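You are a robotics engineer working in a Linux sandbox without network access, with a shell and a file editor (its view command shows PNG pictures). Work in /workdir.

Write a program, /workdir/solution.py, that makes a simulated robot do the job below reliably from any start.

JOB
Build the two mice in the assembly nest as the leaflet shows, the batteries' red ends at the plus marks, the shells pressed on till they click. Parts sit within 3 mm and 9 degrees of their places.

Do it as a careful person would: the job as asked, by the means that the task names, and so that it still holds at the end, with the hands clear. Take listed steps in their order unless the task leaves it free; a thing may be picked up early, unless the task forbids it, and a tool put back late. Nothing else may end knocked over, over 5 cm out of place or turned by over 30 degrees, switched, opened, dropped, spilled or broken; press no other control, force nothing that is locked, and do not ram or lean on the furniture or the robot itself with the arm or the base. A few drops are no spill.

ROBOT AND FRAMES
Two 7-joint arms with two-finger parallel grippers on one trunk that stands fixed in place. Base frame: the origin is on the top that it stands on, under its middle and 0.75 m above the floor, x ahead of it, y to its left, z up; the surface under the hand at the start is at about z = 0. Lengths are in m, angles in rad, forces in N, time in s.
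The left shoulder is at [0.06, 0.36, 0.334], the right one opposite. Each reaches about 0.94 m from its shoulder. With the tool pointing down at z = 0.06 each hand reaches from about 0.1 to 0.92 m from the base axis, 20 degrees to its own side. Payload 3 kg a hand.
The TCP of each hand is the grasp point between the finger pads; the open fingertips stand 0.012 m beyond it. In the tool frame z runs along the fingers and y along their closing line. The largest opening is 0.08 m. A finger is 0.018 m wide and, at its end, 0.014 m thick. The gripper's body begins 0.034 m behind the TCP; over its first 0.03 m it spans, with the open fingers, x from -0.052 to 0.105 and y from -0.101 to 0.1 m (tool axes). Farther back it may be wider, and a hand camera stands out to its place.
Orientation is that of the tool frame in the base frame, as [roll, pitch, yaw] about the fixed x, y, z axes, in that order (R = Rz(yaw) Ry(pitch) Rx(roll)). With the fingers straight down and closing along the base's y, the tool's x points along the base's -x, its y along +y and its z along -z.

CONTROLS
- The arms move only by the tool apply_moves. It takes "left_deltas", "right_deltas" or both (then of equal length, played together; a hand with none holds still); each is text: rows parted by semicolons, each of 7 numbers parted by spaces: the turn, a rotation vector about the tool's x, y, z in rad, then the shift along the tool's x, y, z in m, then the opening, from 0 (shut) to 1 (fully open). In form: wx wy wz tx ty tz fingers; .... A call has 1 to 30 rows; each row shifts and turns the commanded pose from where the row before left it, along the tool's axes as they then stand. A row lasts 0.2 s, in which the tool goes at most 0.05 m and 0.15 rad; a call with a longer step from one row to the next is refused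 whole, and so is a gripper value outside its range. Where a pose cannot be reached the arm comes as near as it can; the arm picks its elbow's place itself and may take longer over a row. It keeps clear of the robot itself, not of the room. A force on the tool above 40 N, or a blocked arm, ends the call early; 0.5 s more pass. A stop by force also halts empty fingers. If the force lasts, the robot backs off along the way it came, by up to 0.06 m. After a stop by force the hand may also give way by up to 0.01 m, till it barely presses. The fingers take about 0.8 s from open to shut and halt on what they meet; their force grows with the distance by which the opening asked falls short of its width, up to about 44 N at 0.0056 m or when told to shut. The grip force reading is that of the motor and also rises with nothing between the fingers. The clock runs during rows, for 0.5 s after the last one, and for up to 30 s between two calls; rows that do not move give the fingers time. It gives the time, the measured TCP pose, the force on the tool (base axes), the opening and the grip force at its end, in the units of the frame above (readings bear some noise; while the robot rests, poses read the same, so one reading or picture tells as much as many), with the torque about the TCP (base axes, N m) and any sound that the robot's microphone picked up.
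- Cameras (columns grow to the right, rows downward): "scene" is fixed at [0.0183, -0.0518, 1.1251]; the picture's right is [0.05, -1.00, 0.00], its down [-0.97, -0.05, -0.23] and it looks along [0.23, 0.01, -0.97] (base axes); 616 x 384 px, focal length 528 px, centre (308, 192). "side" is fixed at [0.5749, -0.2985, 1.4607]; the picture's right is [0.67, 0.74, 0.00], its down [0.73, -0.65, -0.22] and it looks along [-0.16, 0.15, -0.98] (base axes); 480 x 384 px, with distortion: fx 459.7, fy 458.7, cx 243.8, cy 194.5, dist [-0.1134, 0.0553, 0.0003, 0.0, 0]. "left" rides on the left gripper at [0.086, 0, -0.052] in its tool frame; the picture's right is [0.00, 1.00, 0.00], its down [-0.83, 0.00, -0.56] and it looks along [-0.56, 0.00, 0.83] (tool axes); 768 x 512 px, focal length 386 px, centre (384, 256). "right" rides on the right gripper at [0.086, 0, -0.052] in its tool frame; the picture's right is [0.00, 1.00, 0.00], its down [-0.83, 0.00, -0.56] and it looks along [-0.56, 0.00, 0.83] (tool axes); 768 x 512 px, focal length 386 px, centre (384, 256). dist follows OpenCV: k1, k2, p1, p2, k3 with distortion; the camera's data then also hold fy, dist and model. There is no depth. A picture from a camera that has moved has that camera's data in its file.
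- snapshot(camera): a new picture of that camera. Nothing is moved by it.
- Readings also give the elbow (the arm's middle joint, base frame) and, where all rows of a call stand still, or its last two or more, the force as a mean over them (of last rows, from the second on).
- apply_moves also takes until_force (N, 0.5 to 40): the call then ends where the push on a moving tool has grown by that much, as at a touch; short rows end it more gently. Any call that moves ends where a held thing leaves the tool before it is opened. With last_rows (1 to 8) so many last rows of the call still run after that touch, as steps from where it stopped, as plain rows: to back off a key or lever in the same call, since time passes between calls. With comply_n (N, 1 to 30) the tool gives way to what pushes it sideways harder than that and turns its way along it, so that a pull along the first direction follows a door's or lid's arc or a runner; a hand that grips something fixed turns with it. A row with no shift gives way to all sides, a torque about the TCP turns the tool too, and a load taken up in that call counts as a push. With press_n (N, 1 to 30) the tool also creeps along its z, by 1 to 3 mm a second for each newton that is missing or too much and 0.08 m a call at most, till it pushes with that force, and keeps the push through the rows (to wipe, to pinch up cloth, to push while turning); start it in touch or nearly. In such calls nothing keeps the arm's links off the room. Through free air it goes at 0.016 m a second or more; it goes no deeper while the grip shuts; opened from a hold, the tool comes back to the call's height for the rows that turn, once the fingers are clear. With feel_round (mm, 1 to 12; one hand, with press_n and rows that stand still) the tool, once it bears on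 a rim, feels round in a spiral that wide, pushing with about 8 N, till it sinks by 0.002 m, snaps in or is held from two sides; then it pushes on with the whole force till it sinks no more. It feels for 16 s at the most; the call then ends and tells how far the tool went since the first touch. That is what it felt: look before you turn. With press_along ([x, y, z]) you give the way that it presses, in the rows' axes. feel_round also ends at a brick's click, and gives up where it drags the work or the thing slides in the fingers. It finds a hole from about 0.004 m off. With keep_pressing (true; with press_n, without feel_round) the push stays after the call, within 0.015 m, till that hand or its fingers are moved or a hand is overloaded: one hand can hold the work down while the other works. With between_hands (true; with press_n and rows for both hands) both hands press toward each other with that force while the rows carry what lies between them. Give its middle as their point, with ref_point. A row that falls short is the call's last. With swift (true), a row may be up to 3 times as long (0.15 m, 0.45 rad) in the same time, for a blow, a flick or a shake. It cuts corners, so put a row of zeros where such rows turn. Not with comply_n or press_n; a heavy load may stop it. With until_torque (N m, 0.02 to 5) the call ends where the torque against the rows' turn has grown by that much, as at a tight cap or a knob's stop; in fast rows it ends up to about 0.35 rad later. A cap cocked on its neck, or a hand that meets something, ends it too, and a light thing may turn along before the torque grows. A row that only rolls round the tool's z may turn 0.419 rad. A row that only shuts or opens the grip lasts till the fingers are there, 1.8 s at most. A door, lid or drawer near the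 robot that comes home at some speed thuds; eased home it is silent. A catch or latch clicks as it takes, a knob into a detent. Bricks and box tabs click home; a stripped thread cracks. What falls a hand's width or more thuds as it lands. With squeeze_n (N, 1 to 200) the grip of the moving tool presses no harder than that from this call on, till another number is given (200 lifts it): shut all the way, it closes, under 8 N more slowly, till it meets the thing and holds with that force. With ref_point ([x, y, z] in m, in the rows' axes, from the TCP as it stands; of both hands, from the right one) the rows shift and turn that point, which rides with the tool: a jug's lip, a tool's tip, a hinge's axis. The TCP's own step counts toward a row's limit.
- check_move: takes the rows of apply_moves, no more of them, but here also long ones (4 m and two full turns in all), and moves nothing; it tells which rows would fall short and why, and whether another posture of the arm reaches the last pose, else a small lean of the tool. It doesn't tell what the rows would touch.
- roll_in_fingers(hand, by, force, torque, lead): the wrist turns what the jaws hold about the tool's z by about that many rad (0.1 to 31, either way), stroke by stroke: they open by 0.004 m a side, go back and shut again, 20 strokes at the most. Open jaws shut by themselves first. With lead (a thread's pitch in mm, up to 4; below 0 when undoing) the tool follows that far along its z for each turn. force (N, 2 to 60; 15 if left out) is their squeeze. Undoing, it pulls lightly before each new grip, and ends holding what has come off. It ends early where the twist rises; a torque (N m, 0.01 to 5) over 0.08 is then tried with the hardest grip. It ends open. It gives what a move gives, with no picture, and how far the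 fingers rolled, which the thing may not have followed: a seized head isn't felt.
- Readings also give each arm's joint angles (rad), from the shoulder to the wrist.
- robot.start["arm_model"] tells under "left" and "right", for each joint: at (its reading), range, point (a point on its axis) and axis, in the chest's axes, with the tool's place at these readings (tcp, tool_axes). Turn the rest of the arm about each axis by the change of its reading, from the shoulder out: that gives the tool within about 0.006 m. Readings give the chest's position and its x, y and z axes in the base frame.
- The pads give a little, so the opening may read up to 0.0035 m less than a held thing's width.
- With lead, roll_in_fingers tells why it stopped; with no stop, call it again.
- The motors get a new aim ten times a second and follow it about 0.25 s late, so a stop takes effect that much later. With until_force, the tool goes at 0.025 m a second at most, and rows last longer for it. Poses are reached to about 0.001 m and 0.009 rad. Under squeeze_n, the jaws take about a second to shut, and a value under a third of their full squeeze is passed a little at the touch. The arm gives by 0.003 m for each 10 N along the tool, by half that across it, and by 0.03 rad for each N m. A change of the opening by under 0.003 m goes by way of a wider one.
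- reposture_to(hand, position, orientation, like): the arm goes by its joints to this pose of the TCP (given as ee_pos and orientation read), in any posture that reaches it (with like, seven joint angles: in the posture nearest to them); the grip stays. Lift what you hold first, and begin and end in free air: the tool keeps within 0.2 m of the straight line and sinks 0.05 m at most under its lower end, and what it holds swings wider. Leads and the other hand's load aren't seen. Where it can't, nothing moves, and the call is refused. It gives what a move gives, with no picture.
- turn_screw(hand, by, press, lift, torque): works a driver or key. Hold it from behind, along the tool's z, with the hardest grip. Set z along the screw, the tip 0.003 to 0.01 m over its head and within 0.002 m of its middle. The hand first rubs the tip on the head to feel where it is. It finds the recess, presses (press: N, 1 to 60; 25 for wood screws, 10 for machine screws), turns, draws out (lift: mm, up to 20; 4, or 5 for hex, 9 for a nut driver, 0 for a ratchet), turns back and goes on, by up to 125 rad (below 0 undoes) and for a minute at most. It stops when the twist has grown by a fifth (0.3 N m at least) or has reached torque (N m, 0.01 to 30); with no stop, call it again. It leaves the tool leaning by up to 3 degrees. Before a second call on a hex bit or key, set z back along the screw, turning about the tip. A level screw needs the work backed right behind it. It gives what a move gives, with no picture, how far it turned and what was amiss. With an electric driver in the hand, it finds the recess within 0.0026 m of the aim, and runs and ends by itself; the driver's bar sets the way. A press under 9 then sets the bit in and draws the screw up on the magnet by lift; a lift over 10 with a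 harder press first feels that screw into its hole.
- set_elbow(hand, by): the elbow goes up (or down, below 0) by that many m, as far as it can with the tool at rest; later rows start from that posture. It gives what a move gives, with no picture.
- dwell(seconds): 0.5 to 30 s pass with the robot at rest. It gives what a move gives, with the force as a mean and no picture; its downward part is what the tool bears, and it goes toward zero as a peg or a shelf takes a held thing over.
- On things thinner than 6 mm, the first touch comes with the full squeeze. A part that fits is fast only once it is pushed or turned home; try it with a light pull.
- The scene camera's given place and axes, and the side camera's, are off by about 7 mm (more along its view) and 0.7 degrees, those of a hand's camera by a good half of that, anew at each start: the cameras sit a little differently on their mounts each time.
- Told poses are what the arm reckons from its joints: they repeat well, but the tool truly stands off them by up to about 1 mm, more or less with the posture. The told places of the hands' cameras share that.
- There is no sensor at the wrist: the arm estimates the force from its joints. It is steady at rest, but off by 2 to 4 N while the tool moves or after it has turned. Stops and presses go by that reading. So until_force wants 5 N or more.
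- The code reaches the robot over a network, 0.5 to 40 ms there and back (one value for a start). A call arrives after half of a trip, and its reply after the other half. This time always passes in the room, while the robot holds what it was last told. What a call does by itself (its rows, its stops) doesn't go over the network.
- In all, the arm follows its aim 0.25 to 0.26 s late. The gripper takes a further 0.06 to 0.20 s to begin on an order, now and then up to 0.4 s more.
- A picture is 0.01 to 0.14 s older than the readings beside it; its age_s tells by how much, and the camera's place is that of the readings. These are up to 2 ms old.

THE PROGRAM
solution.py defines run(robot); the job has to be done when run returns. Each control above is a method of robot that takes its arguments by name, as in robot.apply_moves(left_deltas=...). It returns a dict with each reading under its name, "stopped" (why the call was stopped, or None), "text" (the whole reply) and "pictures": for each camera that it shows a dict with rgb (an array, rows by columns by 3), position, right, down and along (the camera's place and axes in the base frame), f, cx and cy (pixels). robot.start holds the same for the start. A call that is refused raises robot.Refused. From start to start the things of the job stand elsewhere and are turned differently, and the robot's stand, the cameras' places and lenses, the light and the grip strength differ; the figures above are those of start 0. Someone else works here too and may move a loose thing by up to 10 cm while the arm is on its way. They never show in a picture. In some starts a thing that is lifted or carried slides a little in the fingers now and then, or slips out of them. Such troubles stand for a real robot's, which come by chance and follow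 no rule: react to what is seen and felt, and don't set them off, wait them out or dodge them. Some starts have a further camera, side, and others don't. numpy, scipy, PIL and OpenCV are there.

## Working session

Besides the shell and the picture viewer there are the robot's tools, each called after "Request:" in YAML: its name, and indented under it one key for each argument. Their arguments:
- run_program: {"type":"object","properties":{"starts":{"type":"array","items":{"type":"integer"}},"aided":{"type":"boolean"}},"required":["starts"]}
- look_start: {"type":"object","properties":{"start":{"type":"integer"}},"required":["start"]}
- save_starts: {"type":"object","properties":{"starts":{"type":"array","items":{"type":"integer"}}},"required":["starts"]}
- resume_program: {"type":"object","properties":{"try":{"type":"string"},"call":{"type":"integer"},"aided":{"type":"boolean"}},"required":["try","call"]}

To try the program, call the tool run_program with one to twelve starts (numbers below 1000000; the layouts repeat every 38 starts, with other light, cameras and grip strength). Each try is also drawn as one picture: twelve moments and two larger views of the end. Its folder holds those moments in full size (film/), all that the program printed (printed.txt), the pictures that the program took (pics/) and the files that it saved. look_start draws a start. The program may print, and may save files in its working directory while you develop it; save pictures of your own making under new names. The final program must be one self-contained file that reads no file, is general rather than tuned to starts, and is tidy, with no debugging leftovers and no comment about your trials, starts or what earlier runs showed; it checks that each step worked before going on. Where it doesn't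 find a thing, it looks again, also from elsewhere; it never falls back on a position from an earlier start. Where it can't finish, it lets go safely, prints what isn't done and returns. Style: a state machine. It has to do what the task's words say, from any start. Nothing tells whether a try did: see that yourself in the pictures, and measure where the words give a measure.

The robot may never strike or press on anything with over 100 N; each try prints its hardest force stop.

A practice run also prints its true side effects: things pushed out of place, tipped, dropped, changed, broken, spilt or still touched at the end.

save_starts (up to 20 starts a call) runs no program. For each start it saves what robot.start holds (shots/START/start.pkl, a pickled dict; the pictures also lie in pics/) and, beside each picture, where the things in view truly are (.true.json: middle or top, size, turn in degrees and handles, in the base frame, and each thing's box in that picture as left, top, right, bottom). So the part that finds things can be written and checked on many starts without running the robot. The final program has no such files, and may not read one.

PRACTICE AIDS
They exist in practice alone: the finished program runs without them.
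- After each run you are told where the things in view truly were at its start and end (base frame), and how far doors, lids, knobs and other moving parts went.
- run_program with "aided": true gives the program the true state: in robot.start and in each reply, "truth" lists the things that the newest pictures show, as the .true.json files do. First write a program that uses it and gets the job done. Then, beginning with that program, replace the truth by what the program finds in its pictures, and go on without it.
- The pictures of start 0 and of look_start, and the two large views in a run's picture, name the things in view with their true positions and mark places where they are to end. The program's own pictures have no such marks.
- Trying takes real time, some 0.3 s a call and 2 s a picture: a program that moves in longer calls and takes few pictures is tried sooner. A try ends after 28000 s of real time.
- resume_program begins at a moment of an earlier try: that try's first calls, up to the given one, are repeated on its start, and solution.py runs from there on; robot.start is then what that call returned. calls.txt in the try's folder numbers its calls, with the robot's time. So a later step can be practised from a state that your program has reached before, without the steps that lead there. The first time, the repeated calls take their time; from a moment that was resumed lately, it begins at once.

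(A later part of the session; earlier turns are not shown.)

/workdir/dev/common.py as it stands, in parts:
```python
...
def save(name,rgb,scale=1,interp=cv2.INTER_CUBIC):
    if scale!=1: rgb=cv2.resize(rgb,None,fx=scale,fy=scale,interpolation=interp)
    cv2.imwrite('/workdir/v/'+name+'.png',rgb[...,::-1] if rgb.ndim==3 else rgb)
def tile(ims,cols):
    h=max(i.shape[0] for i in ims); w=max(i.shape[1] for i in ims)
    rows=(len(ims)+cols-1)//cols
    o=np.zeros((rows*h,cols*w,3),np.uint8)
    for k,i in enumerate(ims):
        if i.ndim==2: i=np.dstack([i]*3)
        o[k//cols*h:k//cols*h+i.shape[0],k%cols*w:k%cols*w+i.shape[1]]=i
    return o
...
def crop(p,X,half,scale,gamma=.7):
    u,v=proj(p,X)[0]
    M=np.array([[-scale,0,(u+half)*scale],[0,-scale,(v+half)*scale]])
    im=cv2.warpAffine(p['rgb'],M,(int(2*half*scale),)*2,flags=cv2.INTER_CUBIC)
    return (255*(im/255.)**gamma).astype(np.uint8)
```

```bash
cd /workdir; cat dev/src/a_geometry.py dev/src/c_vision.py
```

```text
import itertools
from dataclasses import dataclass, field

import cv2
import numpy as np
from scipy import ndimage
from scipy.spatial.transform import Rotation

MM = 1e-3
DEG = np.pi / 180


# ---------------------------------------------------------------- poses (4 x 4 matrices)

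def shift(x=0.0, y=0.0, z=0.0):
    pose = np.eye(4)
    pose[:3, 3] = x, y, z
    return pose


def turn(axis, degrees):
    pose = np.eye(4)
    pose[:3, :3] = Rotation.from_euler(axis, degrees, degrees=True).as_matrix()
    return pose


def pose_of(step):
    """The pose for a shift and a rotation vector (six numbers)."""
    pose = shift(*step[:3])
    pose[:3, :3] = Rotation.from_rotvec(step[3:]).as_matrix()
    return pose


def step_of(pose):
    return np.r_[pose[:3, 3], Rotation.from_matrix(pose[:3, :3]).as_rotvec()]


def inverse(pose):
    return np.linalg.inv(pose)


def apply(pose, points):
    return points @ np.swapaxes(pose[..., :3, :3], -1, -2) + (pose[:3, 3] if pose.ndim == 2 else pose[..., None, :3, 3])


def gap(a, b):
    """Distance and angle between two poses."""
    step = step_of(inverse(a) @ b)
    return np.linalg.norm(step[:3]), np.linalg.norm(step[3:])


def heading(pose):
    return np.arctan2(pose[1, 0], pose[0, 0]) / DEG


def lean(pose):
    return np.arccos(np.clip(pose[2, 2], -1, 1))


def unit(vectors):
    return vectors / (np.linalg.norm(vectors, axis=-1, keepdims=True) + 1e-12)


# ---------------------------------------------------------------- meshes (drawn in mm)

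PAINTS = {  # colours in proportion to the table's
    "table": (1.0, 1.0, 1.0), "white": (1.5, 1.5, 1.68), "blue": (0.42, 0.72, 1.5),
    "green": (0.32, 0.66, 0.45), "red": (1.5, 0.42, 0.36), "lens": (0.68, 0.3, 0.3),
    "black": (0.42, 0.44, 0.49), "hole": (0.22, 0.22, 0.24), "cream": (1.6, 1.6, 1.55),
    "gold": (1.2, 1.05, 0.72), "steel": (1.0, 1.0, 1.02), "plate": (1.2, 1.25, 1.34),
    "slate": (0.58, 0.62, 0.72), "tyre": (1.15, 1.17, 1.27), "cell": (0.3, 0.52, 1.3),
    "rubber": (0.45, 0.45, 0.48), "finger": (1.9, 2.05, 2.2), "paper": (1.9, 1.9, 1.85),
}
PAINT_NAMES = list(PAINTS)
PAINT_COLOURS = np.array(list(PAINTS.values()))


def loft(rings, paint, closed=True):
    """A skin over rings of equal length, which run anticlockwise about the way the skin grows.

    Closed rings get two caps. A list of paints names one for each band; the caps take the outer two.
    """
    rings = np.array(rings, float)
    count, size = rings.shape[:2]
    paints = [paint] * (count - 1) if isinstance(paint, str) else paint
    faces, colours = [], []
    for band in range(count - 1):
        for i in range(size if closed else size - 1):
            a, b = band * size + i, band * size + (i + 1) % size
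            faces += [(a, b, b + size), (a, b + size, a + size)]
            colours += [paints[band]] * 2
    if closed:
        last = (count - 1) * size
        for i in range(1, size - 1):
            faces += [(0, i + 1, i), (last, last + i, last + i + 1)]
            colours += [paints[0], paints[-1]]
    return [(rings.reshape(-1, 3), np.array(faces), colours)]


def level(outline, z):
    return np.c_[outline, np.full(len(outline), z)]


def oblong(x, y, length, width):
    return np.array([(-1, -1), (1, -1), (1, 1), (-1, 1)]) * (length / 2, width / 2) + (x, y)


def circle(x, y, radius, sides=16):
    angles = np.arange(sides) * 2 * np.pi / sides
    return np.c_[x + radius * np.cos(angles), y + radius * np.sin(angles)]


def prism(outline, bottom, top, paint):
    return loft([level(outline, bottom), level(outline, top)], paint)


def box(x, y, length, width, bottom, top, paint):
    return prism(oblong(x, y, length, width), bottom, top, paint)


def lathe(x, y, profile, paint, sides=16):
    """A body of revolution about an upright axis, from (radius, height) pairs."""
    return loft([level(circle(x, y, radius, sides), z) for radius, z in profile], paint)


def moved(solids, pose):
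    return [(apply(pose, points), faces, paints) for points, faces, paints in solids]


class Mesh:
    """Painted triangles (in m) and the edges between them."""

    def __init__(self, solids):
        starts = np.cumsum([0] + [len(points) for points, _, _ in solids])
        self.points = np.vstack([points for points, _, _ in solids]) * MM
        self.faces = np.vstack([faces + start for (_, faces, _), start in zip(solids, starts)])
        self.paint = np.array([PAINT_NAMES.index(name) for _, _, paints in solids for name in paints])
        a, b, c = self.points[self.faces.T]
        self.normals = unit(np.cross(b - a, c - a) * 1e6)
        sides = np.sort(self.faces[:, [0, 1, 1, 2, 2, 0]].reshape(-1, 2), axis=1)
        self.edges, first, which = np.unique(sides, axis=0, return_index=True, return_inverse=True)
        second = first.copy()
        second[which.ravel()] = np.arange(len(sides))
        self.flanks = one, other = np.array([first, second]) // 3
        bend = (self.normals[one] * self.normals[other]).sum(1)
        self.crease = (one == other) | (self.paint[one] != self.paint[other]) | (bend < 0.8)
        self.low, self.high = self.points.min(0), self.points.max(0)
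        self.centre = (self.low + self.high) / 2
        self.radius = np.linalg.norm(self.high - self.low) / 2
# ---------------------------------------------------------------- pictures and model fitting

class View:
    """A white-balanced picture, the pose of its camera, and the fingers that stand in it."""

    def __init__(self, rgb, lens, pose, fingers):
        self.rgb, self.pose, self.fingers = rgb, pose, fingers
        self.focal, self.middle = lens[0], np.array(lens[1:]) - 0.5

    def pixels(self, local):
        return self.middle + self.focal * local[..., :2] / np.maximum(local[..., 2:], 1e-3)

    def project(self, points):
        return self.pixels(apply(inverse(self.pose), points))

    def inside(self, pixels, border=3):
        limit = np.array(self.rgb.shape[1::-1]) - 1 - border
        return ((pixels > border) & (pixels < limit)).all(-1)

    def rays(self, pixels):
        return np.c_[(pixels - self.middle) / self.focal, np.ones(len(pixels))]

    def on_level(self, pixels, z):
        """Where the rays through these pixels meet the level z."""
        rays = self.rays(pixels) @ self.pose[:3, :3].T
        return self.pose[:3, 3] + rays * (z - self.pose[2, 3]) / np.minimum(rays[:, 2:], -1e-3)

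    def cast(self, pixels, scene):
        """Depth, shaded colour, paint and scene index of what each pixel should show (index -1: the table)."""
        count = len(pixels)
        depth, owner = np.full(count, np.inf), np.full(count, -1)
        colour, paint = np.ones((count, 3)), np.zeros(count, int)
        u, v = pixels.astype(np.float32).T
        rays = self.rays(pixels)
        for index, (mesh, pose) in enumerate(scene):
            relative = inverse(self.pose) @ pose
            local = apply(relative, mesh.points)
            normals = mesh.normals @ relative[:3, :3].T
            offset = (normals * local[mesh.faces[:, 0]]).sum(1)
            corners = self.pixels(local)[mesh.faces]
            low, high = corners.min(1).astype(np.float32), corners.max(1).astype(np.float32)
            faces = np.flatnonzero((offset < 0) & (local[mesh.faces, 2].min(1) > 0.01)
                                   & (high > pixels.min(0)).all(1) & (low < pixels.max(0)).all(1))
            if not len(faces):
                continue
            low, high = low[faces], high[faces]
            near = np.flatnonzero(((pixels > low.min(0)) & (pixels < high.max(0))).all(1))
            nu, nv = u[near, None], v[near, None]
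            ray, face = np.nonzero((nu >= low[:, 0]) & (nu <= high[:, 0]) & (nv >= low[:, 1]) & (nv <= high[:, 1]))
            ray, face = near[ray], faces[face]
            spokes = corners[face] - pixels[ray, None]
            ahead = np.roll(spokes, -1, axis=1)
            hit = (spokes[..., 0] * ahead[..., 1] <= spokes[..., 1] * ahead[..., 0]).all(1)
            ray, face = ray[hit], face[hit]
            z = offset[face] / np.minimum((normals[face] * rays[ray]).sum(1), -1e-9)
            order = np.argsort(-z)
            order = order[z[order] < depth[ray[order]]]
            ray, face = ray[order], face[order]
            depth[ray], owner[ray], paint[ray] = z[order], index, mesh.paint[face]
            upward = mesh.normals[face] @ pose[2, :3]
            colour[ray] = PAINT_COLOURS[mesh.paint[face]] * (0.66 + 0.34 * upward)[:, None]
        return depth, colour, paint, owner


def sample(image, pixels):
    """Bilinear samples at an array of pixels of any shape."""
    flat = pixels.reshape(-1, 2).astype(np.float32)
    grid = np.pad(flat, ((0, -len(flat) % 512), (0, 0))).reshape(-1, 512, 2)
    values = cv2.remap(image, grid, None, cv2.INTER_LINEAR, borderMode=cv2.BORDER_REPLICATE)
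    return values.reshape(-1, *image.shape[2:])[:len(flat)].reshape(pixels.shape[:-1] + image.shape[2:])


def contrast(a, b):
    """The step from colour a to colour b as a camera shows it, which blurs hue more than brightness."""
    step = (b - a) / ((a + b).mean(-1, keepdims=True) / 2 + 0.15)
    return 0.55 * step + 0.45 * (step @ (0.3, 0.59, 0.11))[..., None]


class EdgeSearch:
    """Points on a mesh's visible edges, and how well the picture shows each edge at offsets across it."""

    def __init__(self, view, mesh, pose, others, reach, most=500):
        self.view = view
        relative = inverse(view.pose) @ pose
        local = apply(relative, mesh.points)
        facing = ((mesh.normals @ relative[:3, :3].T) * local[mesh.faces[:, 0]]).sum(1) < 0
        one, other = facing[mesh.flanks]
        edges = mesh.edges[((one != other) | (mesh.crease & one)) & (local[mesh.edges, 2].min(1) > 0.01)]
        span = np.diff(view.pixels(local)[edges], axis=1)[:, 0]
        length = np.linalg.norm(span, axis=1)
        ends = np.cumsum(length)
        spacing = max(1.5, length.sum() / (2 * most))
        along = np.arange(spacing / 2, length.sum(), spacing)
        which = np.searchsorted(ends, along)
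        share = 1 - (ends[which] - along) / length[which]
        blend = np.c_[1 - share, share]
        spots = (local[edges[which]] * blend[..., None]).sum(1)
        across = unit(span[which][:, ::-1] * (1, -1))
        pixels = view.pixels(spots)
        keep = view.inside(pixels)
        step = np.zeros((len(pixels), 3))
        if keep.any():
            probes = pixels[keep] + np.array([0, -0.9, 0.9])[:, None, None] * across[keep]
            depth, colour, _, owner = view.cast(probes.reshape(-1, 2), [(mesh, pose)] + others)
            colour, owner = colour.reshape(3, -1, 3), owner.reshape(3, -1)
            step[keep] = contrast(colour[1], colour[2])
            keep[keep] = (depth[:keep.sum()] > spots[keep, 2] - 0.4 * MM) & (owner[1:] == 0).any(0)
        keep &= np.linalg.norm(step, axis=1) > 0.25
        self.corners, self.blend = edges[which][keep], blend[keep]
        self.points = (mesh.points[self.corners] * self.blend[..., None]).sum(1)
        self.pixels, self.across = pixels[keep], across[keep]
        self.size = np.linalg.norm(step[keep], axis=1)
        self.spacing = spacing
        if len(self.points):
            self._scan(unit(step[keep]), reach)

    def _scan(self, direction, reach):
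        offsets = np.arange(-reach - 1.5, reach + 1.6, 0.5)
        lines = self.pixels[:, None] + offsets[:, None] * self.across[:, None]
        sideways = 0.7 * self.across[:, None, ::-1] * (1, -1)
        profile = (sample(self.view.rgb, lines + sideways) + sample(self.view.rgb, lines - sideways)) / 2
        seen = (profile[:, 4:] + profile[:, 3:-1] - profile[:, 1:-3] - profile[:, :-4]) / 2
        score = (seen * direction[:, None]).sum(-1)
        agree = np.clip(score / (np.linalg.norm(seen, axis=-1) + 1e-6), 0, 1)[:, 1:-1]
        before, here, after = score[:, :-2], score[:, 1:-1], score[:, 2:]
        peak = (here > before) & (here >= after)
        self.offsets = offsets[3:-3] + np.where(peak, 0.25 * (before - after) / (before + after - 2 * here - 1e-9), 0)
        strength = here / (profile[:, 3:-3].mean(-1) + 0.15) / (0.45 * self.size[:, None])
        self.strength = peak * np.clip(strength, 0, 1) ** 2 * agree ** 4

    def match(self, local, width):
        """For the points at these places in the camera's frame: pixels to the best edge, and its weight."""
        moved_by = ((self.view.pixels(local) - self.pixels) * self.across).sum(1)
        errors = self.offsets - moved_by[:, None]
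        weights = self.strength / (1 + (errors / width) ** 2) ** 2
        best = np.arange(len(errors)), weights.argmax(1)
        return errors[best], weights[best]

    def slopes(self, local):
        """How many pixels across its edge each point moves per metre along the camera's axes."""
        flat = self.across * self.view.focal / local[:, 2:]
        return np.c_[flat, -(flat * local[:, :2]).sum(1) / local[:, 2]]


@dataclass
class Fit:
    pose: np.ndarray
    score: float        # share of the expected edges that the pictures show
    length: float       # pixels of edge that were expected


def fit(mesh, pose, views, others, slack, reaches=(8, 4, 2), axes=None, home=None):
    """Move a mesh until its edges lie on those in the views.

    slack holds the expected errors of home (the given pose by default): three shifts and three turns
    about the mesh's middle, along axes (those of the base frame by default).
    """
    axes = np.eye(3) if axes is None else axes
    home = pose if home is None else home
    stiffness = 1 / np.asarray(slack, float) ** 2
    searches = []
    for reach in reaches:
        searches = [EdgeSearch(view, mesh, pose, others + view.fingers, reach) for view in views]
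        searches = [search for search in searches if len(search.points) > 5]
        for width in np.geomspace(reach * 0.8, max(reach * 0.25, 0.7), 6):
            centre = apply(pose, mesh.centre)
            drift = np.r_[(centre - apply(home, mesh.centre)) @ axes, step_of(pose @ inverse(home))[3:] @ axes]
            normal, pull = np.diag(stiffness), -stiffness * drift
            for search in searches:
                points = apply(pose, search.points)
                local = apply(inverse(search.view.pose), points)
                errors, weights = search.match(local, width)
                slopes = search.slopes(local) @ search.view.pose[:3, :3].T
                rows = np.c_[slopes @ axes, np.cross(points - centre, slopes) @ axes]
                weights = weights * np.minimum(search.size, 0.8) * search.spacing / 4 / width
                normal += rows.T @ (rows * weights[:, None])
                pull += rows.T @ (weights * errors)
            step = np.linalg.solve(normal, pull).reshape(2, 3) @ axes.T
            pose = shift(*centre) @ pose_of(step.ravel()) @ shift(*-centre) @ pose
    shown = expected = 0.0
    for search in searches:
        weights = search.match(apply(inverse(search.view.pose) @ pose, search.points), 2.0)[1]
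        worth = np.minimum(search.size, 0.8) * search.spacing
        shown, expected = shown + weights @ worth, expected + worth.sum()
    return Fit(pose, shown / max(expected, 1e-9), expected)
```

```bash
cd /workdir; cat dev/common.py dev/kin0.py dev/ex.py dev/mods.py dev/shapefit.py
```

```text
import pickle, json, glob, os, numpy as np, cv2
def load(s): return pickle.load(open(f'/workdir/shots/{s}/start.pkl','rb'))
def truth(s):
    out={}
    allt=[]
    for f in sorted(glob.glob(f'/workdir/shots/{s}/pics/*.true.json')):
        for t in json.load(open(f))['things']:
            k=(t['name'],tuple(t['centre'])) if 'centre' in t else (t['name'],)
            if k not in out: out[k]=t
    return list(out.values())
def save(name,rgb,scale=1,interp=cv2.INTER_CUBIC):
    if scale!=1: rgb=cv2.resize(rgb,None,fx=scale,fy=scale,interpolation=interp)
    cv2.imwrite('/workdir/v/'+name+'.png',rgb[...,::-1] if rgb.ndim==3 else rgb)
def tile(ims,cols):
    h=max(i.shape[0] for i in ims); w=max(i.shape[1] for i in ims)
    rows=(len(ims)+cols-1)//cols
    o=np.zeros((rows*h,cols*w,3),np.uint8)
    for k,i in enumerate(ims):
        if i.ndim==2: i=np.dstack([i]*3)
        o[k//cols*h:k//cols*h+i.shape[0],k%cols*w:k%cols*w+i.shape[1]]=i
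    return o
def label(im,t):
    im=np.ascontiguousarray(im.copy()); cv2.putText(im,str(t),(4,16),cv2.FONT_HERSHEY_SIMPLEX,0.55,(255,255,0),2); return im
def log(run): return pickle.load(open(glob.glob(f'/workdir/runs/{run:03d}_*/log.pkl')[0],'rb'))
def proj(p,X):
    d=np.atleast_2d(X)-p['position']; z=d@p['along']
    return np.c_[p['cx']+p['f']*(d@p['right'])/z,p['cy']+p['f']*(d@p['down'])/z]
def crop(p,X,half,scale,gamma=.7):
    u,v=proj(p,X)[0]
    M=np.array([[-scale,0,(u+half)*scale],[0,-scale,(v+half)*scale]])
    im=cv2.warpAffine(p['rgb'],M,(int(2*half*scale),)*2,flags=cv2.INTER_CUBIC)
    return (255*(im/255.)**gamma).astype(np.uint8)
import numpy as np
from scipy.spatial.transform import Rotation as Rot
def skew(a): return np.array([[0,-a[2],a[1]],[a[2],0,-a[0]],[-a[1],a[0],0]])
class Chain:
    def __init__(s,m,chest):
        s.q0=np.array(m['at']); s.lim=np.array(m['range']); s.pt=np.array(m['point'])+chest
        s.ax=np.array(m['axis']); s.ax/=np.linalg.norm(s.ax,axis=1)[:,None]
        s.T0=np.eye(4); s.T0[:3,:3]=Rot.from_matrix(np.array(m['tool_axes']).T).as_matrix(); s.T0[:3,3]=np.array(m['tcp'])+chest
        s.K=np.array([skew(a) for a in s.ax]); s.K2=s.K@s.K
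    def frames(s,q):
        d=np.atleast_2d(q)-s.q0
        E=np.zeros(d.shape+(4,4)); E[...,3,3]=1
        E[...,:3,:3]=np.eye(3)+np.sin(d)[...,None,None]*s.K+(1-np.cos(d))[...,None,None]*s.K2
        E[...,:3,3]=s.pt-(E[...,:3,:3]@s.pt[...,None])[...,0]
        for i in range(1,7): E[:,i]=E[:,i-1]@E[:,i]
        return E
    def fk(s,q): return s.frames(q)[:,6]@s.T0
    def ik(s,T,seed,free=(0,1,3,4,5,6),it=40):
        q=np.atleast_2d(seed).copy(); free=list(free)
        for k in range(it):
            E=s.frames(q); C=E[:,6]@s.T0
            e=np.c_[T[...,:3,3]-C[:,:3,3],0.3*Rot.from_matrix(T[...,:3,:3]@C[:,:3,:3].transpose(0,2,1)).as_rotvec()]
            if np.abs(e).max()<1e-5: break
            a=(E[...,:3,:3]@s.ax[...,None])[...,0]; p=(E[...,:3,:3]@s.pt[...,None])[...,0]+E[...,:3,3]
            J=np.concatenate([np.cross(a,C[:,None,:3,3]-p),0.3*a],2)[:,free]
            dq=np.linalg.solve(J@J.transpose(0,2,1)+2e-4*np.eye(len(free)),J@e[...,None])[...,0]
            q[:,free]+=dq*np.minimum(1,0.6/(np.abs(dq).max(1,keepdims=True)+1e-9))
        q[:,6]=(q[:,6]-s.lim[6].mean()+np.pi)%(2*np.pi)-np.pi+s.lim[6].mean()
        ok=(np.abs(e).max(1)<5e-4)&(q>s.lim[:,0]+.03).all(1)&(q<s.lim[:,1]-.03).all(1)
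        return q,ok
"""exploration helpers"""
import numpy as np, pickle, time
from kin0 import *
DOWN=np.diag([-1.,1,-1])
def ori(yaw,pitch=0,roll=0): return Rot.from_euler('ZYX',[yaw,pitch,roll],degrees=True).as_matrix()@DOWN
def P(p,R): T=np.eye(4); T[:3,:3]=R; T[:3,3]=p; return T
def txt(rows): return '; '.join(' '.join('%.6f'%x for x in r) for r in rows)
CAM=np.array([.086,0,-.052]); AL=np.array([-.5607,0,.828])
def view(pt,d,yaw,pitch):
    R=ori(yaw,pitch); return P(np.array(pt)-d*R@AL-R@CAM,R)
class Ex:
    def __init__(s,robot,model=None):
        s.rb=robot; s.r=robot.start; m=model or robot.start['arm_model']
        s.ch={h:Chain(m[h],np.array([0,0,.334])) for h in ('left','right')}
        s.g={h:s.r[h+'_width']/.08 for h in s.ch}; s.log=[]
    def T(s,h): return P(s.r[h+'_ee_pos'],Rot.from_euler('xyz',s.r[h+'_orientation']).as_matrix())
    def q(s,h): return np.array(s.r[h+'_joint angles'])
    def ik(s,h,T):
        az=np.arctan2(T[1,3]-s.ch[h].pt[0,1],T[0,3]-.06)*s.ch[h].ax[0,2]
        q,ok=s.ch[h].ik(T,np.array([[az,0,0,2.3,0,.8,w] for w in (-2.5,-1,0,1.5)]))
        return q[ok][0] if ok.any() else None
    def rep(s,h,T,quiet=False):
        q=s.ik(h,T)
        if q is None: print('no ik',h,T[:3,3].round(3)); return False
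        t=time.time(); t0=s.r['time_s']; dq=np.abs(q-s.q(h)).max()
        try: s.r=s.rb.reposture_to(hand=h,position=T[:3,3].tolist(),orientation=Rot.from_matrix(T[:3,:3]).as_euler('xyz').tolist(),like=q.tolist())
        except s.rb.Refused as e: print('refused',h,T[:3,3].round(3),q.round(2),e); return False
        if not quiet or s.r['stopped']: print('rep',h,'dq %.2f'%dq,'err',((s.T(h)-T)[:3,3]*1e3).round(1),'qerr',(s.q(h)-q).round(2),s.r['stopped'],'sim %.1f real %.1f'%(s.r['time_s']-t0,time.time()-t))
        return True
    def lin(s,h,T,g=None,v=.04,w=.14,hold=0,**kw):
        if g is not None: s.g[h]=g
        C=s.T(h); R=C[:3,:3]; rv=Rot.from_matrix(R.T@T[:3,:3]).as_rotvec(); d=T[:3,3]-C[:3,3]
        n=int(max(1,np.ceil(np.linalg.norm(d)/v),np.ceil(np.linalg.norm(rv)/w))); rows=[]
        for i in range(n): rows.append([*rv/n,*R.T@d/n,s.g[h]]); R=R@Rot.from_rotvec(rv/n).as_matrix()
        rows+=[[0]*6+[s.g[h]]]*hold
        for k in range(0,len(rows),30):
            s.r=s.rb.apply_moves(**{h+'_deltas':txt(rows[k:k+30])},**kw)
            if s.r['stopped']: print('  stopped:',s.r['stopped']); break
        return (s.T(h)-T)[:3,3]*1e3
    def grip(s,h,g,**kw):
        s.g[h]=g; s.r=s.rb.apply_moves(**{h+'_deltas':txt([[0]*6+[g]]*2)},**kw); return s.r[h+'_width']
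    def snap(s,h,tag):
        r=s.rb.snapshot(camera=h); p=dict(r['pictures'][h]); p.update(hand=h,tag=tag,T=s.T(h),q=s.q(h),width=s.r[h+'_width'],truth=r.get('truth'),allT={k:s.T(k) for k in s.ch},allw={k:s.r[k+'_width'] for k in s.ch})
        s.log.append(p); return p
    def dump(s): pickle.dump(s.log,open('log.pkl','wb'))
"""load the src modules into one namespace"""
import glob,os,types
def load_src(upto='z',skip=''):
    m=types.ModuleType('sol'); import sys; sys.modules['sol']=m
    for f in sorted(glob.glob('/workdir/dev/src/*.py')):
        k=os.path.basename(f)[0]
        if k<=upto and k not in skip: exec(compile(open(f).read(),f,'exec'),m.__dict__)
    return m
"""offline: fit shape parameters + per view poses"""
from ortho import *
import mods
S=mods.load_src('c',skip='b'); globals().update({k:v for k,v in S.__dict__.items() if not k.startswith('__')})
def mkview(p,C=None,wb=None):
    rgb=p['rgb'].astype('f4'); t=np.median(rgb[200:].reshape(-1,3),0)
    if wb is not None: t=wb*t.mean()
    return View(rgb/t.astype('f4'),(385.6,384,256),cam(p) if C is None else C,[])
def shapefit(build,par,items,fixed=(),reaches=(6,4,3,2,2,2),slack=(1e-3,1e-3,1e-3,.006,.006,.006),psig=2.,verbose=True):
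    """items: list of dict(view,pose,others,[kw]); each has its own pose with prior round a shared group pose"""
    names=[k for k in par if k not in fixed]; par=dict(par); p0=dict(par); n=len(names)
    groups=sorted({it.get('group',0) for it in items}); G={g:[it for it in items if it.get('group',0)==g][0]['pose'].copy() for g in groups}
    for it in items: it['d']=np.zeros(6)
    N=n+6*len(items)+6*len(groups); sl=1/np.array(slack)**2
    for reach in reaches:
        cache={}
        def get(kw):
            key=str(kw)
            if key not in cache:
                m=Mesh(build(par,**kw)); D=np.array([(np.vstack([s[0] for s in build({**par,k:par[k]+1e-3},**kw)])*MM-m.points)/1e-3 for k in names]).reshape(n,-1,3); cache[key]=m,D
            return cache[key]
        ES=[]
        for it in items:
            m,D=get(it.get('kw',{})); it['mesh']=m; ES.append(EdgeSearch(it['view'],m,it['pose'],it.get('others',[]),reach,most=1200))
        dp=np.zeros(n)
        for width in np.geomspace(reach*.8,max(reach*.25,.6),5):
            H=np.zeros((N,N)); b=np.zeros(N); H[:n,:n]+=np.eye(n)/psig**2; b[:n]-=(np.array([par[k]-p0[k] for k in names])+dp)/psig**2
            for i,(it,e) in enumerate(zip(items,ES)):
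                m,D=get(it.get('kw',{})); Dp=(D[:,e.corners]*e.blend[None,...,None]).sum(2)
                X=e.points+np.tensordot(dp,Dp,1); rel=inverse(e.view.pose)@it['pose']; loc=apply(rel,X)
                err,w=e.match(loc,width); sp=e.slopes(loc)@rel[:3,:3]
                J=np.zeros((len(X),N)); J[:,:n]=(Dp*sp).sum(-1).T; o=n+6*i; J[:,o:o+6]=np.c_[sp,np.cross(X,sp)]
                it['stat']=(np.sqrt((w*err**2).sum()/w.sum()),w.mean()); it['e']=e; it['w']=w
                w=w*np.minimum(e.size,.8)*e.spacing/2/width; H+=J.T@(J*w[:,None]); b+=J.T@(w*err)
                g=it.get('group',0); go=n+6*len(items)+6*groups.index(g); d=step_of(inverse(G[g])@it['pose']); it['d']=d
                A=np.zeros((6,N)); A[:,o:o+6]=np.eye(6); A[:,go:go+6]=-np.eye(6); H+=A.T@(A*sl[:,None]); b-=A.T@(sl*d)
            H[n:,n:]+=np.eye(N-n)*1e2
            x=np.linalg.solve(H,b); dp+=x[:n]
            for i,it in enumerate(items): it['pose']=it['pose']@pose_of(x[n+6*i:n+6*i+6])
            for j,g in enumerate(groups): o=n+6*len(items)+6*j; G[g]=G[g]@pose_of(x[o:o+6])
        for k,d in zip(names,dp): par[k]+=d
    sd=np.sqrt(np.diag(np.linalg.inv(H))[:n])*.5
    if verbose:
        print('{'+', '.join(f"'{k}':{par[k]:.3f}" for k in par)+'}'); print('loose:',[f'{k}±{s:.2f}' for k,s in zip(names,sd) if s>.12])
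        for g in G: print('group',g,(G[g][:3,3]*1e3).round(1),Rotation.from_matrix(G[g][:3,:3]).as_euler('xyz',degrees=True).round(2))
        print('rms/inl',' '.join('%.2f/%.2f'%it['stat'] for it in items))
    return par,G
def overlay(it,half=None,size=460,gamma=.7):
    e=it['e']; v=e.view; px=v.project(apply(it['pose'],e.points)); lo,hi=px.min(0),px.max(0); c=(lo+hi)/2; half=half or (hi-lo).max()/2+6; s=size/2/half
    M=np.array([[-s,0,(c[0]+half)*s],[0,-s,(c[1]+half)*s]])
    im=cv2.warpAffine(v.rgb,M,(size,size),flags=cv2.INTER_CUBIC); im=(255*np.clip(im/2.1,0,1)**gamma).astype(np.uint8)
    for q,w in zip(px@M[:,:2].T+M[:,2],it['w']): cv2.circle(im,tuple((q*16).astype(int)),10,(0,255,0) if w>.3 else (255,0,0),-1,cv2.LINE_AA,4)
    return im
def colours(items):
    acc={}
    for it in items:
        v=it['view']; px=v.project(apply(it['pose'],it['mesh'].points)); lo,hi=px.min(0),px.max(0)
        g=np.random.rand(4000,2)*(hi-lo)+lo; g=g[v.inside(g)]; _,col,pa,ow=v.cast(g,[(it['mesh'],it['pose'])]); ob=sample(v.rgb,g)
        for k in np.unique(pa): acc.setdefault(PAINT_NAMES[k],[]).append((ob/col*PAINT_COLOURS[pa])[pa==k])
    print({k:tuple(np.median(np.vstack(a),0).round(2).tolist()) for k,a in acc.items()})
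```

```bash
cd /workdir; cat dev/m1.py dev/m2.py dev/m3.py; cat solution.py
```

```text
from shapefit import *
from types import SimpleNamespace as NS
L=log(4); T=lambda t:[p for p in L if p['tag']==t]
def outline(p,inset,n=56):
    t=(np.arange(n)+.5)*2*np.pi/n; c,s=np.cos(t),np.sin(t); e=np.where(c>0,p.ef,p.eb)/10
    r=(np.abs(c)**(2/e)+np.abs(s)**(2/e))**(-e/2); u=r*c
    return np.c_[(p.a-inset)*u,(p.b-inset)*r*s*(1-p.k1/30*u-p.k2/30*u*u)]
def base(p,paint='white'):
    p=NS(**p); z=p.floor
    s=loft([level(outline(p,i),h) for i,h in ((p.i0,0),(0,p.z1),(p.i1,p.z2),(p.i2,p.z2),(p.i2,p.z3),(p.i3,z))],paint)
    s+=loft([level(oblong(p.sx,0,l,w),h) for l,w,h in ((p.sl,p.sw,z),(p.sl,p.sw,p.sz),(p.hl,p.hw,p.sz),(p.hl,p.hw,z+.1))],[paint,paint,'hole'])
    s+=box(p.rx,0,p.rl,p.rw,z,p.rz,paint)+lathe(p.lx,0,[(p.lr,z),(p.lr,p.lz)],'lens')
    s+=box(p.px,p.py,p.pl,p.pw,z,z+.1,'red')+box(p.px,p.py,p.pw,p.pl,z,z+.12,'red')+box(p.mx,p.my,p.ml,p.mw,z,z+.1,'hole')
    for k in (-1,1):
        s+=lathe(p.qx,k*p.qy,[(p.qr,z),(p.qr,p.qz),(p.qr2,p.qz),(p.qr2,p.qz2),(p.qr3,p.qz3)],paint,12)
        s+=box(p.bx,k*p.cy,p.cl,.6,z,p.cz,'steel')
        for j in (-1,1):
            s+=loft([level(oblong(p.bx+j*(p.gx+d),k*p.gy,p.gl-2*d,p.gw),h) for d,h in ((0,z),(0,p.gz),(p.gd,p.gz2))],paint)
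    return s
PB=dict(a=53,b=28.4,ef=7,eb=7,k1=1.2,k2=0,i0=1,z1=2,i1=.1,z2=4,i2=2.8,z3=5.5,i3=3.8,floor=7,sx=-36,sl=11,sw=19,sz=14,hl=5.3,hw=13,rx=31.5,rl=3,rw=24,rz=9.5,lx=7.5,lr=4,lz=7.6,px=-16.5,py=-9,pl=5,pw=1,mx=-15,my=9,ml=2.2,mw=5,qx=5.7,qy=11.5,qr=3.4,qz=9.5,qr2=1.7,qz2=13,qr3=.6,qz3=16.5,bx=-16.7,cy=23,cl=6.5,cz=16,gx=7,gy=16.5,gl=3,gw=3,gz=12,gd=.9,gz2=15)
def pcb(p):
    p=NS(**p); z=p.t
    s=box(0,0,p.l,p.w,0,z,'green')+box(p.cx,0,p.cl,p.cw,z,p.cz,'black')
    for k in (-1,1):
        s+=box(p.sx,k*p.sy,p.sl,p.sw,z,p.sz,'black')+box(p.bx,k*p.sy,p.bl,p.bw,p.sz,p.bz,'cream')
        s+=prism(circle(p.hx,k*p.hy,p.hr),z,z+.02,'table')
        for i in range(3): s+=box(p.gx+i*p.gd,k*p.gy,p.gl,p.gw,z,p.gz,'gold')
        s+=box(p.fx,k*p.fy,p.fl,p.fw,z,p.fz,'cream')
        for j in (-1,1):
            s+=loft([level(oblong(p.fx+j*(p.fl-l)/2,k*p.fy,l,p.fw),h) for l,h in ((p.l1,p.fz),(p.l1,p.fz1),(p.l2,p.fz2))],'cream')
    return s
PP=dict(l=41,w=36,t=1.4,cx=-12,cl=11,cw=12,cz=3.8,sx=13.3,sy=14.7,sl=12.8,sw=5.8,sz=7.5,bx=15.5,bl=1.6,bw=3,bz=8.6,hx=-13.5,hy=11.5,hr=2.3,gx=-5.7,gd=4,gy=12.7,gl=1.8,gw=3.4,gz=1.8,fx=8.5,fy=5.6,fl=10.4,fw=3.4,fz=12.5,l1=3,fz1=14.5,l2=1,fz2=17.3)
def nest(p):
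    p=NS(**p); z=8
    s=loft([level(oblong(p.ox,0,p.l-d,p.w-d),h) for d,h in ((0,0),(0,z-1),(2,z))],'plate')
    for k in (-1,1):
        s+=box(0,k*p.y,p.pl,p.pw,z,p.pz,'black')
        for j in (-1,1):
            for x,y in ((p.fx,p.fy),(p.bx,p.by)): s+=lathe(x,k*p.y+j*y,[(p.r,z),(p.r,p.z1),(p.r2,p.z2)],'cream',12)
    return s
PN=dict(ox=0,l=160,w=228,y=54,pl=92,pw=32,pz=20,fx=44.5,fy=24.5,bx=-45.5,by=25.5,r=4,z1=21,r2=1.8,z2=27)
if __name__=='__main__':
    wb={h:(lambda t:t/t.mean())(np.median([p for p in T('fingers') if p['hand']==h][0]['rgb'][200:].reshape(-1,3),0)) for h in ('left','right')}
    mk=lambda p:mkview(p,wb=wb[p['hand']])
    ims=[]
    it=[dict(view=mk(p),pose=frame([.3706,.159,0],0)) for p in T('wbase')]
    shapefit(base,PB,it,fixed=('i1',)); colours(it); ims+=[overlay(it[i]) for i in (0,4,5,8)]
    it=[dict(view=mk(p),pose=frame([.4938,.3243,0],102)) for p in T('pcb')]
    shapefit(pcb,PP,it); colours(it); ims+=[overlay(it[i]) for i in (1,2,5,7)]
    it=[dict(view=mk(p),pose=frame([.364,-.06,0],0),group=p['hand']) for p in T('nest')]
    shapefit(nest,PN,it); colours(it); ims+=[overlay(it[i]) for i in (0,1,5,8)]
    for i in it: print((i['d'][:3]*1e3).round(2),np.degrees(i['d'][3:]).round(2))
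    save('a',tile(ims,4))
from m1 import *
import ortho
np.set_printoptions(suppress=True,linewidth=200)
PN={'ox':0, 'l':159.6, 'w':229.6, 'y':55.0, 'pl':91.8, 'pw':31.7, 'pz':19.6, 'fx':45.802, 'fy':25.019, 'bx':-45.885, 'by':26.416, 'r':4.018, 'z1':24.471, 'r2':1.681, 'z2':27.811}
NOM=np.eye(4); NOM[:3,:3]=Rotation.from_matrix(np.array([[0,-.828,-.5607],[1,0,0],[0,-.5607,.828]])).as_matrix(); NOM[:3,3]=[.086,0,-.052]
wb={h:(lambda t:t/t.mean())(np.median([p for p in T('fingers') if p['hand']==h][0]['rgb'][200:].reshape(-1,3),0)) for h in ('left','right')}
mk=lambda p:mkview(p,wb=wb[p['hand']])
if __name__=='__main__':
    it=[dict(view=mk(p),pose=frame([.364,-.0596,0],0),group=p['hand']) for p in T('nest')]
    par,G=shapefit(nest,PN,it,fixed=('y','ox'),slack=(3e-3,)*3+(.02,)*3)
    for mode in ('tcp','cam'):
      for h in ('left','right'):
        A=[(camT(p) if mode=='cam' else p['T']@NOM,inverse(i['view'].pose)@i['pose']) for p,i in zip(T('nest'),it) if p['hand']==h]
        def res(x): return np.concatenate([step_of(inverse(G[h]@pose_of(x[6:12]))@a@pose_of(x[:6])@b)*[1e3,1e3,1e3,100,100,100] for a,b in A])
        r=least_squares(res,np.r_[HE[h],np.zeros(6)]); x=r.x
        print(mode,h,(x[:3]*1e3).round(2),np.degrees(x[3:6]).round(3),'rms',r.fun.reshape(-1,6).std(0).round(2),'nest',(step_of(G[h]@pose_of(x[6:12]))*1e3).round(2))
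        if mode=='cam': HE[h]=x[:6]
    pickle.dump(HE,open('he4.pkl','wb'))
    ims=[]
    for p in (T('fingers')[0],T('fingers')[5]):
        C=NOM@dT(HE[p['hand']]); ims+=[ortho.ortho(p,np.eye(4),(20,75),(-45,20),8,'x',9,C=C,gamma=.5),ortho.ortho(p,np.eye(4),(-25,25),(-45,20),8,'y',40,C=C,gamma=.5)]
    save('a',tile(ims,4))
from m2 import *
HT={'left':np.r_[.6e-3,3.89e-3,-3.6e-3,np.radians([-.12,-.053,.028])],'right':np.r_[-1.53e-3,-3.33e-3,-.4e-3,np.radians([-.049,.231,.216])]}
L+=log(6)
mk=lambda p,tool=False:mkview(p,C=(np.eye(4) if tool else p['T'])@NOM@dT(HT[p['hand']]),wb=wb[p['hand']])
def finger(p,w):
    p=NS(**p); o=np.array([(-p.x0,p.z0),(-p.x1,p.z1),(-p.x2,p.z2),(-p.x3,p.z3),(p.x3,p.z3),(p.x2,p.z2),(p.x1,p.z1),(p.x0,p.z0)])
    ring=lambda y:np.c_[o[:,0],np.full(len(o),w/2+y),o[:,1]]
    s=loft([ring(p.y0),ring(p.y1),ring(p.y2)],['rubber','finger'])
    s+=loft([level(oblong(0,w/2+(a+b)/2,2*x,b-a),z) for x,a,b,z in ((p.sx1,p.sa1,p.sb1,-45),(p.sx1,p.sa1,p.sb1,p.sz1),(p.sx0,p.sa0,p.sb0,p.z0))],'finger')
    return moved(s+moved(s,turn('z',180)),shift(p.ox,p.oy,0))
PF=dict(ox=0,oy=0,x0=8.8,z0=-5.5,x1=8.8,z1=7,x2=7.5,z2=10.5,x3=4.5,z3=12.2,y0=0,y1=9,y2=14,sx1=10,sa1=17,sb1=26,sz1=-22,sx0=8.8,sa0=8.7,sb0=15)
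def dome(p,front,paint):
    p=NS(**p); sg=1 if front else -1; a=p.a
    t0=np.arcsin(abs(p.cut/a)**1.5)*np.sign(p.cut*sg)
    def section(x,inset=0,f=None):
        u=abs(x)/a; c=max(1-u**3,0)**.5
        w=p.b*c**(p.ew/15)*(1-p.k1/30*x/a-p.k2/30*u*u)-inset; h=(p.h0+p.h1*x/a+p.h2*u*u+p.h3*u**3)*c**(p.eh/15)-inset
        ey,ez=(p.ey+p.ey1*u)/10,(p.ez+p.ez1*u)/10
        if f is not None: return np.c_[np.full(len(f),x),f,h*np.maximum(1-np.abs(f/w)**(2/ey),0)**(ez/2)+.15]
        ph=np.linspace(0,np.pi,25); r=(np.abs(np.cos(ph))**(2/.7)+np.abs(np.sin(ph))**(2/.7))**(-.35)
        cy,cz=np.abs(r*np.cos(ph))**(1/.7),np.abs(r*np.sin(ph))**(1/.7)
        return np.c_[np.full(25,x),w*np.sign(np.cos(ph))*cy**ey*sg,h*cz**ez]
    xs=p.cut+(sg*a-p.cut)*np.array([0,.15,.3,.43,.55,.66,.75,.83,.89,.935,.968,.988,.998])
    s=loft([section(x,p.t) for x in xs[8::-2]]+[section(x) for x in xs],['hole']*4+[paint]*13,closed=False)
    if front:
        s+=loft([section(x,f=np.array([1,0,-1.])*y) for x,y in ((p.s0,p.sy0),(p.s1,p.sy),((2*p.s1+p.s2)/3,p.sy),((p.s1+2*p.s2)/3,p.sy),(p.s2,p.sy),(p.s3,p.sy0))],'hole',closed=False)
    return s
PD=dict(a=53,b=28.6,cut=2,ew=10,k1=1.2,k2=0,h0=30,h1=-8,h2=0,h3=0,eh=10,ey=7,ez=7,ey1=0,ez1=0,t=1.5,s0=14.5,s1=17,s2=36,s3=38.5,sy=4,sy0=2)
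def wheel(p):
    p=NS(**p)
    s=lathe(0,0,[(p.r2,-p.w),(p.r,-p.w2),(p.r,p.w2),(p.r2,p.w)],'tyre',24)
    for k in (1,-1): s+=lathe(0,0,sorted([(p.ar,k*p.w),(p.ar,k*p.al)],key=lambda a:a[1]),'cream',10)
    s=moved(s,shift(0,0,p.z)@turn('x',90))
    s+=box(p.ox,p.oy,p.hl,p.hw,0,p.hz,'slate')
    for k in (1,-1):
        s+=box(0,k*p.fy,p.fl,p.fw,p.hz,p.fz,'hole')
        for j in (-1,1): s+=loft([level(oblong(j*(p.fl-l)/2,k*p.fy,l,p.fw),h) for l,h in ((p.l1,p.fz),(p.l2,p.fz2))],'hole')
    return s
PW=dict(r=10.5,r2=9.7,w=3.2,w2=2.4,ar=1.6,al=8.5,z=26,ox=0,oy=0,hl=80,hw=170,hz=12,fy=5.2,fl=9.5,fw=3,fz=24.5,l1=3,l2=1.2,fz2=28)
def rx(p):
    p=NS(**p)
    def ring(i,z): a,b,c=p.w/2-i,p.l/2-i,p.c; return level(np.array([(a,-b+c),(a,b-c),(a-c,b),(-a+c,b),(-a,b-c),(-a,-b+c),(-a+c,-b),(a-c,-b)]),z)
    return box(0,0,p.pw,p.pl,0,p.z0,'steel')+loft([ring(.5,p.z0),ring(0,p.z0+.6),ring(0,p.z1-.6),ring(.5,p.z1)],'black')
PR=dict(w=7.6,l=15.6,c=.6,pw=4.5,pl=12,z0=12,z1=18.5)
def bat(p):
    p=NS(**p)
    return moved(lathe(0,0,[(p.r-.6,-p.l),(p.r,-p.l+.6),(p.r,p.m),(p.r,p.e-.6),(p.r-.6,p.e),(1.8,p.e),(1.8,p.l)],['steel','cell','red','steel','steel','steel'],20),turn('x',90))
PT=dict(r=5.2,l=22.2,m=10,e=21.3)
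if __name__=='__main__':
    ims=[]
    it=[dict(view=mk(p,1),pose=np.eye(4),kw=dict(w=p['width']*1e3)) for p in T('fingers')]
    def fixedpose(build,par,it,**k): return shapefit(build,par,it,**k)
    shapefit(finger,PF,it,fixed=('ox','oy'),slack=(1e-4,)*3+(1e-3,)*3); colours(it); ims+=[overlay(it[i]) for i in (1,8)]
    it=[dict(view=mk(p),pose=frame([.365,-.253,0],76)@shift(-.0275),kw=dict(front=True,paint='blue'),group='b') for p in T('bshell')]+[dict(view=mk(p),pose=frame([.334,.269,0],226)@shift(-.0275),kw=dict(front=True,paint='white'),group='w') for p in T('wshell')]
    shapefit(dome,PD,it,fixed=('cut',),reaches=(12,8,6,4,3,2,2),slack=(3e-4,)*3+(.002,)*3); colours(it); ims+=[overlay(it[i]) for i in (2,4,5,7,8)]
    it=[dict(view=mk(p),pose=frame([.372,.398,0],-60)@shift(.026),kw=dict(front=False,paint='white')) for p in T('wcover')]
    shapefit(dome,{**PD,'cut':1,'h1':-4},it,fixed=('cut','s0','s1','s2','s3','sy','sy0'),reaches=(12,8,6,4,3,2,2),slack=(3e-4,)*3+(.002,)*3); ims+=[overlay(it[i]) for i in (0,1,3,4,5)]
    it=[dict(view=mk(p),pose=frame([.185,.135,0],7)) for p in T('wheel')]
    shapefit(wheel,{**PW,'hl':80,'hw':170},it,slack=(3e-4,)*3+(.002,)*3); colours(it); ims+=[overlay(it[i],half=60) for i in (2,)]+[overlay(it[1])]
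    it=[dict(view=mk(p),pose=frame([.257,.092,0],-21)) for p in T('rx')[1:]]
    shapefit(rx,PR,it,slack=(3e-4,)*3+(.002,)*3); colours(it); ims+=[overlay(it[i]) for i in (2,4)]
    it=[dict(view=mk(p),pose=frame([.457,-.506,.0052],72)) for p in T('bat')]
    shapefit(bat,PT,it,slack=(3e-4,)*3+(.002,)*3); colours(it); ims+=[overlay(it[i]) for i in (1,2)]
    save('a',tile(ims,6),.66,cv2.INTER_AREA)
import sys; sys.path.insert(0,'/workdir/dev')
from ex import *
def run(robot):
    x=Ex(robot)
    def up(h,z=.16):
        T=x.T(h)
        if T[2,3]<z: T[2,3]=z; x.lin(h,T)
    def orbit(h,tag,pt,views):
        for d,yaw,pitch in views:
            T=view(pt,d,yaw,pitch); U=T.copy(); U[2,3]=max(.12,T[2,3])
            if x.ik(h,T) is None: print('skip',tag,d,yaw,pitch); continue
            up(h,.12)
            if x.rep(h,U,True):
                e=x.lin(h,T,hold=2); x.snap(h,tag)
    x.rep('left',P([.40,.36,.40],ori(0)),True); x.rep('right',P([.40,-.36,.40],ori(0)),True)
    # look at the left hand and arm
    x.rep('right',view([.38,.10,.33],.35,90,-50),True)
    for yaw in (0,-90):
        x.rep('left',P([.38,.13,.25],ori(yaw)),True); x.snap('right','hand')
    x.rep('left',P([.35,.58,.42],ori(37)),True); x.snap('right','arm')
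    h='right'
    x.rep(h,view([.05,.1,.1],.4,120,-10),True); x.snap(h,'post')
    x.rep(h,view([.0,.0,.1],.35,170,0),True); x.snap(h,'post')
    x.rep(h,P([.3,0,.2],ori(60)),True)
    orbit(h,'wheel',[.185,.135,.026],[(.13,97,30),(.125,97,0),(.125,7,0),(.125,50,0),(.125,140,0),(.14,97,-15),(.14,7,-10)])
    orbit(h,'rx',[.257,.092,.01],[(.13,69,30),(.125,69,0),(.125,159,0),(.125,-21,0),(.125,20,0),(.125,115,0),(.15,69,-15)])
    orbit(h,'wshell',[.334,.269,.015],[(.15,46,30),(.14,46,0),(.14,136,0),(.14,-44,0),(.14,0,0),(.14,90,0),(.17,46,-15)])
    up(h,.2)
    # positioning
    T=P([.36,-.115,.07],ori(0)); U=T.copy(); U[2,3]=.15; x.rep(h,U,True); x.lin(h,T,hold=2)
    rng=np.random.default_rng(0); rec=[]
    def step(d,w=(0,0,0),hold=0,n=1):
        rows=[[*np.array(w)/n,*np.array(d)*1e-3/n,1]]*n+[[0]*6+[1]]*hold
        x.r=robot.apply_moves(right_deltas=txt(rows)); rec.append((np.array(d),np.array(w),hold,x.T(h),x.q(h),x.r['right_force']))
    step((0,0,0))
    for ax in range(3):
        for sg in (1,-1):
            for k in range(8): d=np.zeros(3); d[ax]=.4*sg; step(d)
    for k in range(30): step(rng.normal(0,1.5,3))
    for k in range(10): step(rng.normal(0,1.5,3),hold=5)
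    for k in range(10): step((0,0,-8),n=2); step((0,0,8),n=4)
    pickle.dump(rec,open('rec.pkl','wb'))
    up(h,.2); x.dump()
```

View /workdir/start0/pics/000_scene.png

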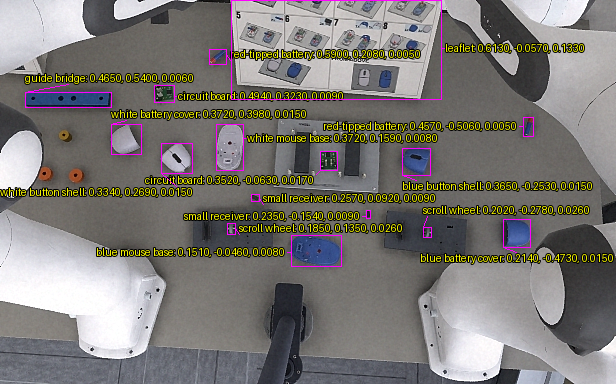

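```bash
cd /workdir/dev; cat > /tmp/a.py <<'E'
import sys; sys.path.insert(0,'/workdir/dev')
from m3 import *
ims=[crop(p,[.334,.269,.015],100,2.2) for p in T('wshell')]+[crop(p,[.372,.398,.015],100,2.2) for p in T('wcover')][:5]
save('a',tile(ims,4),.85,cv2.INTER_AREA)
E
python /tmp/a.py
```

```text
(no output)
```

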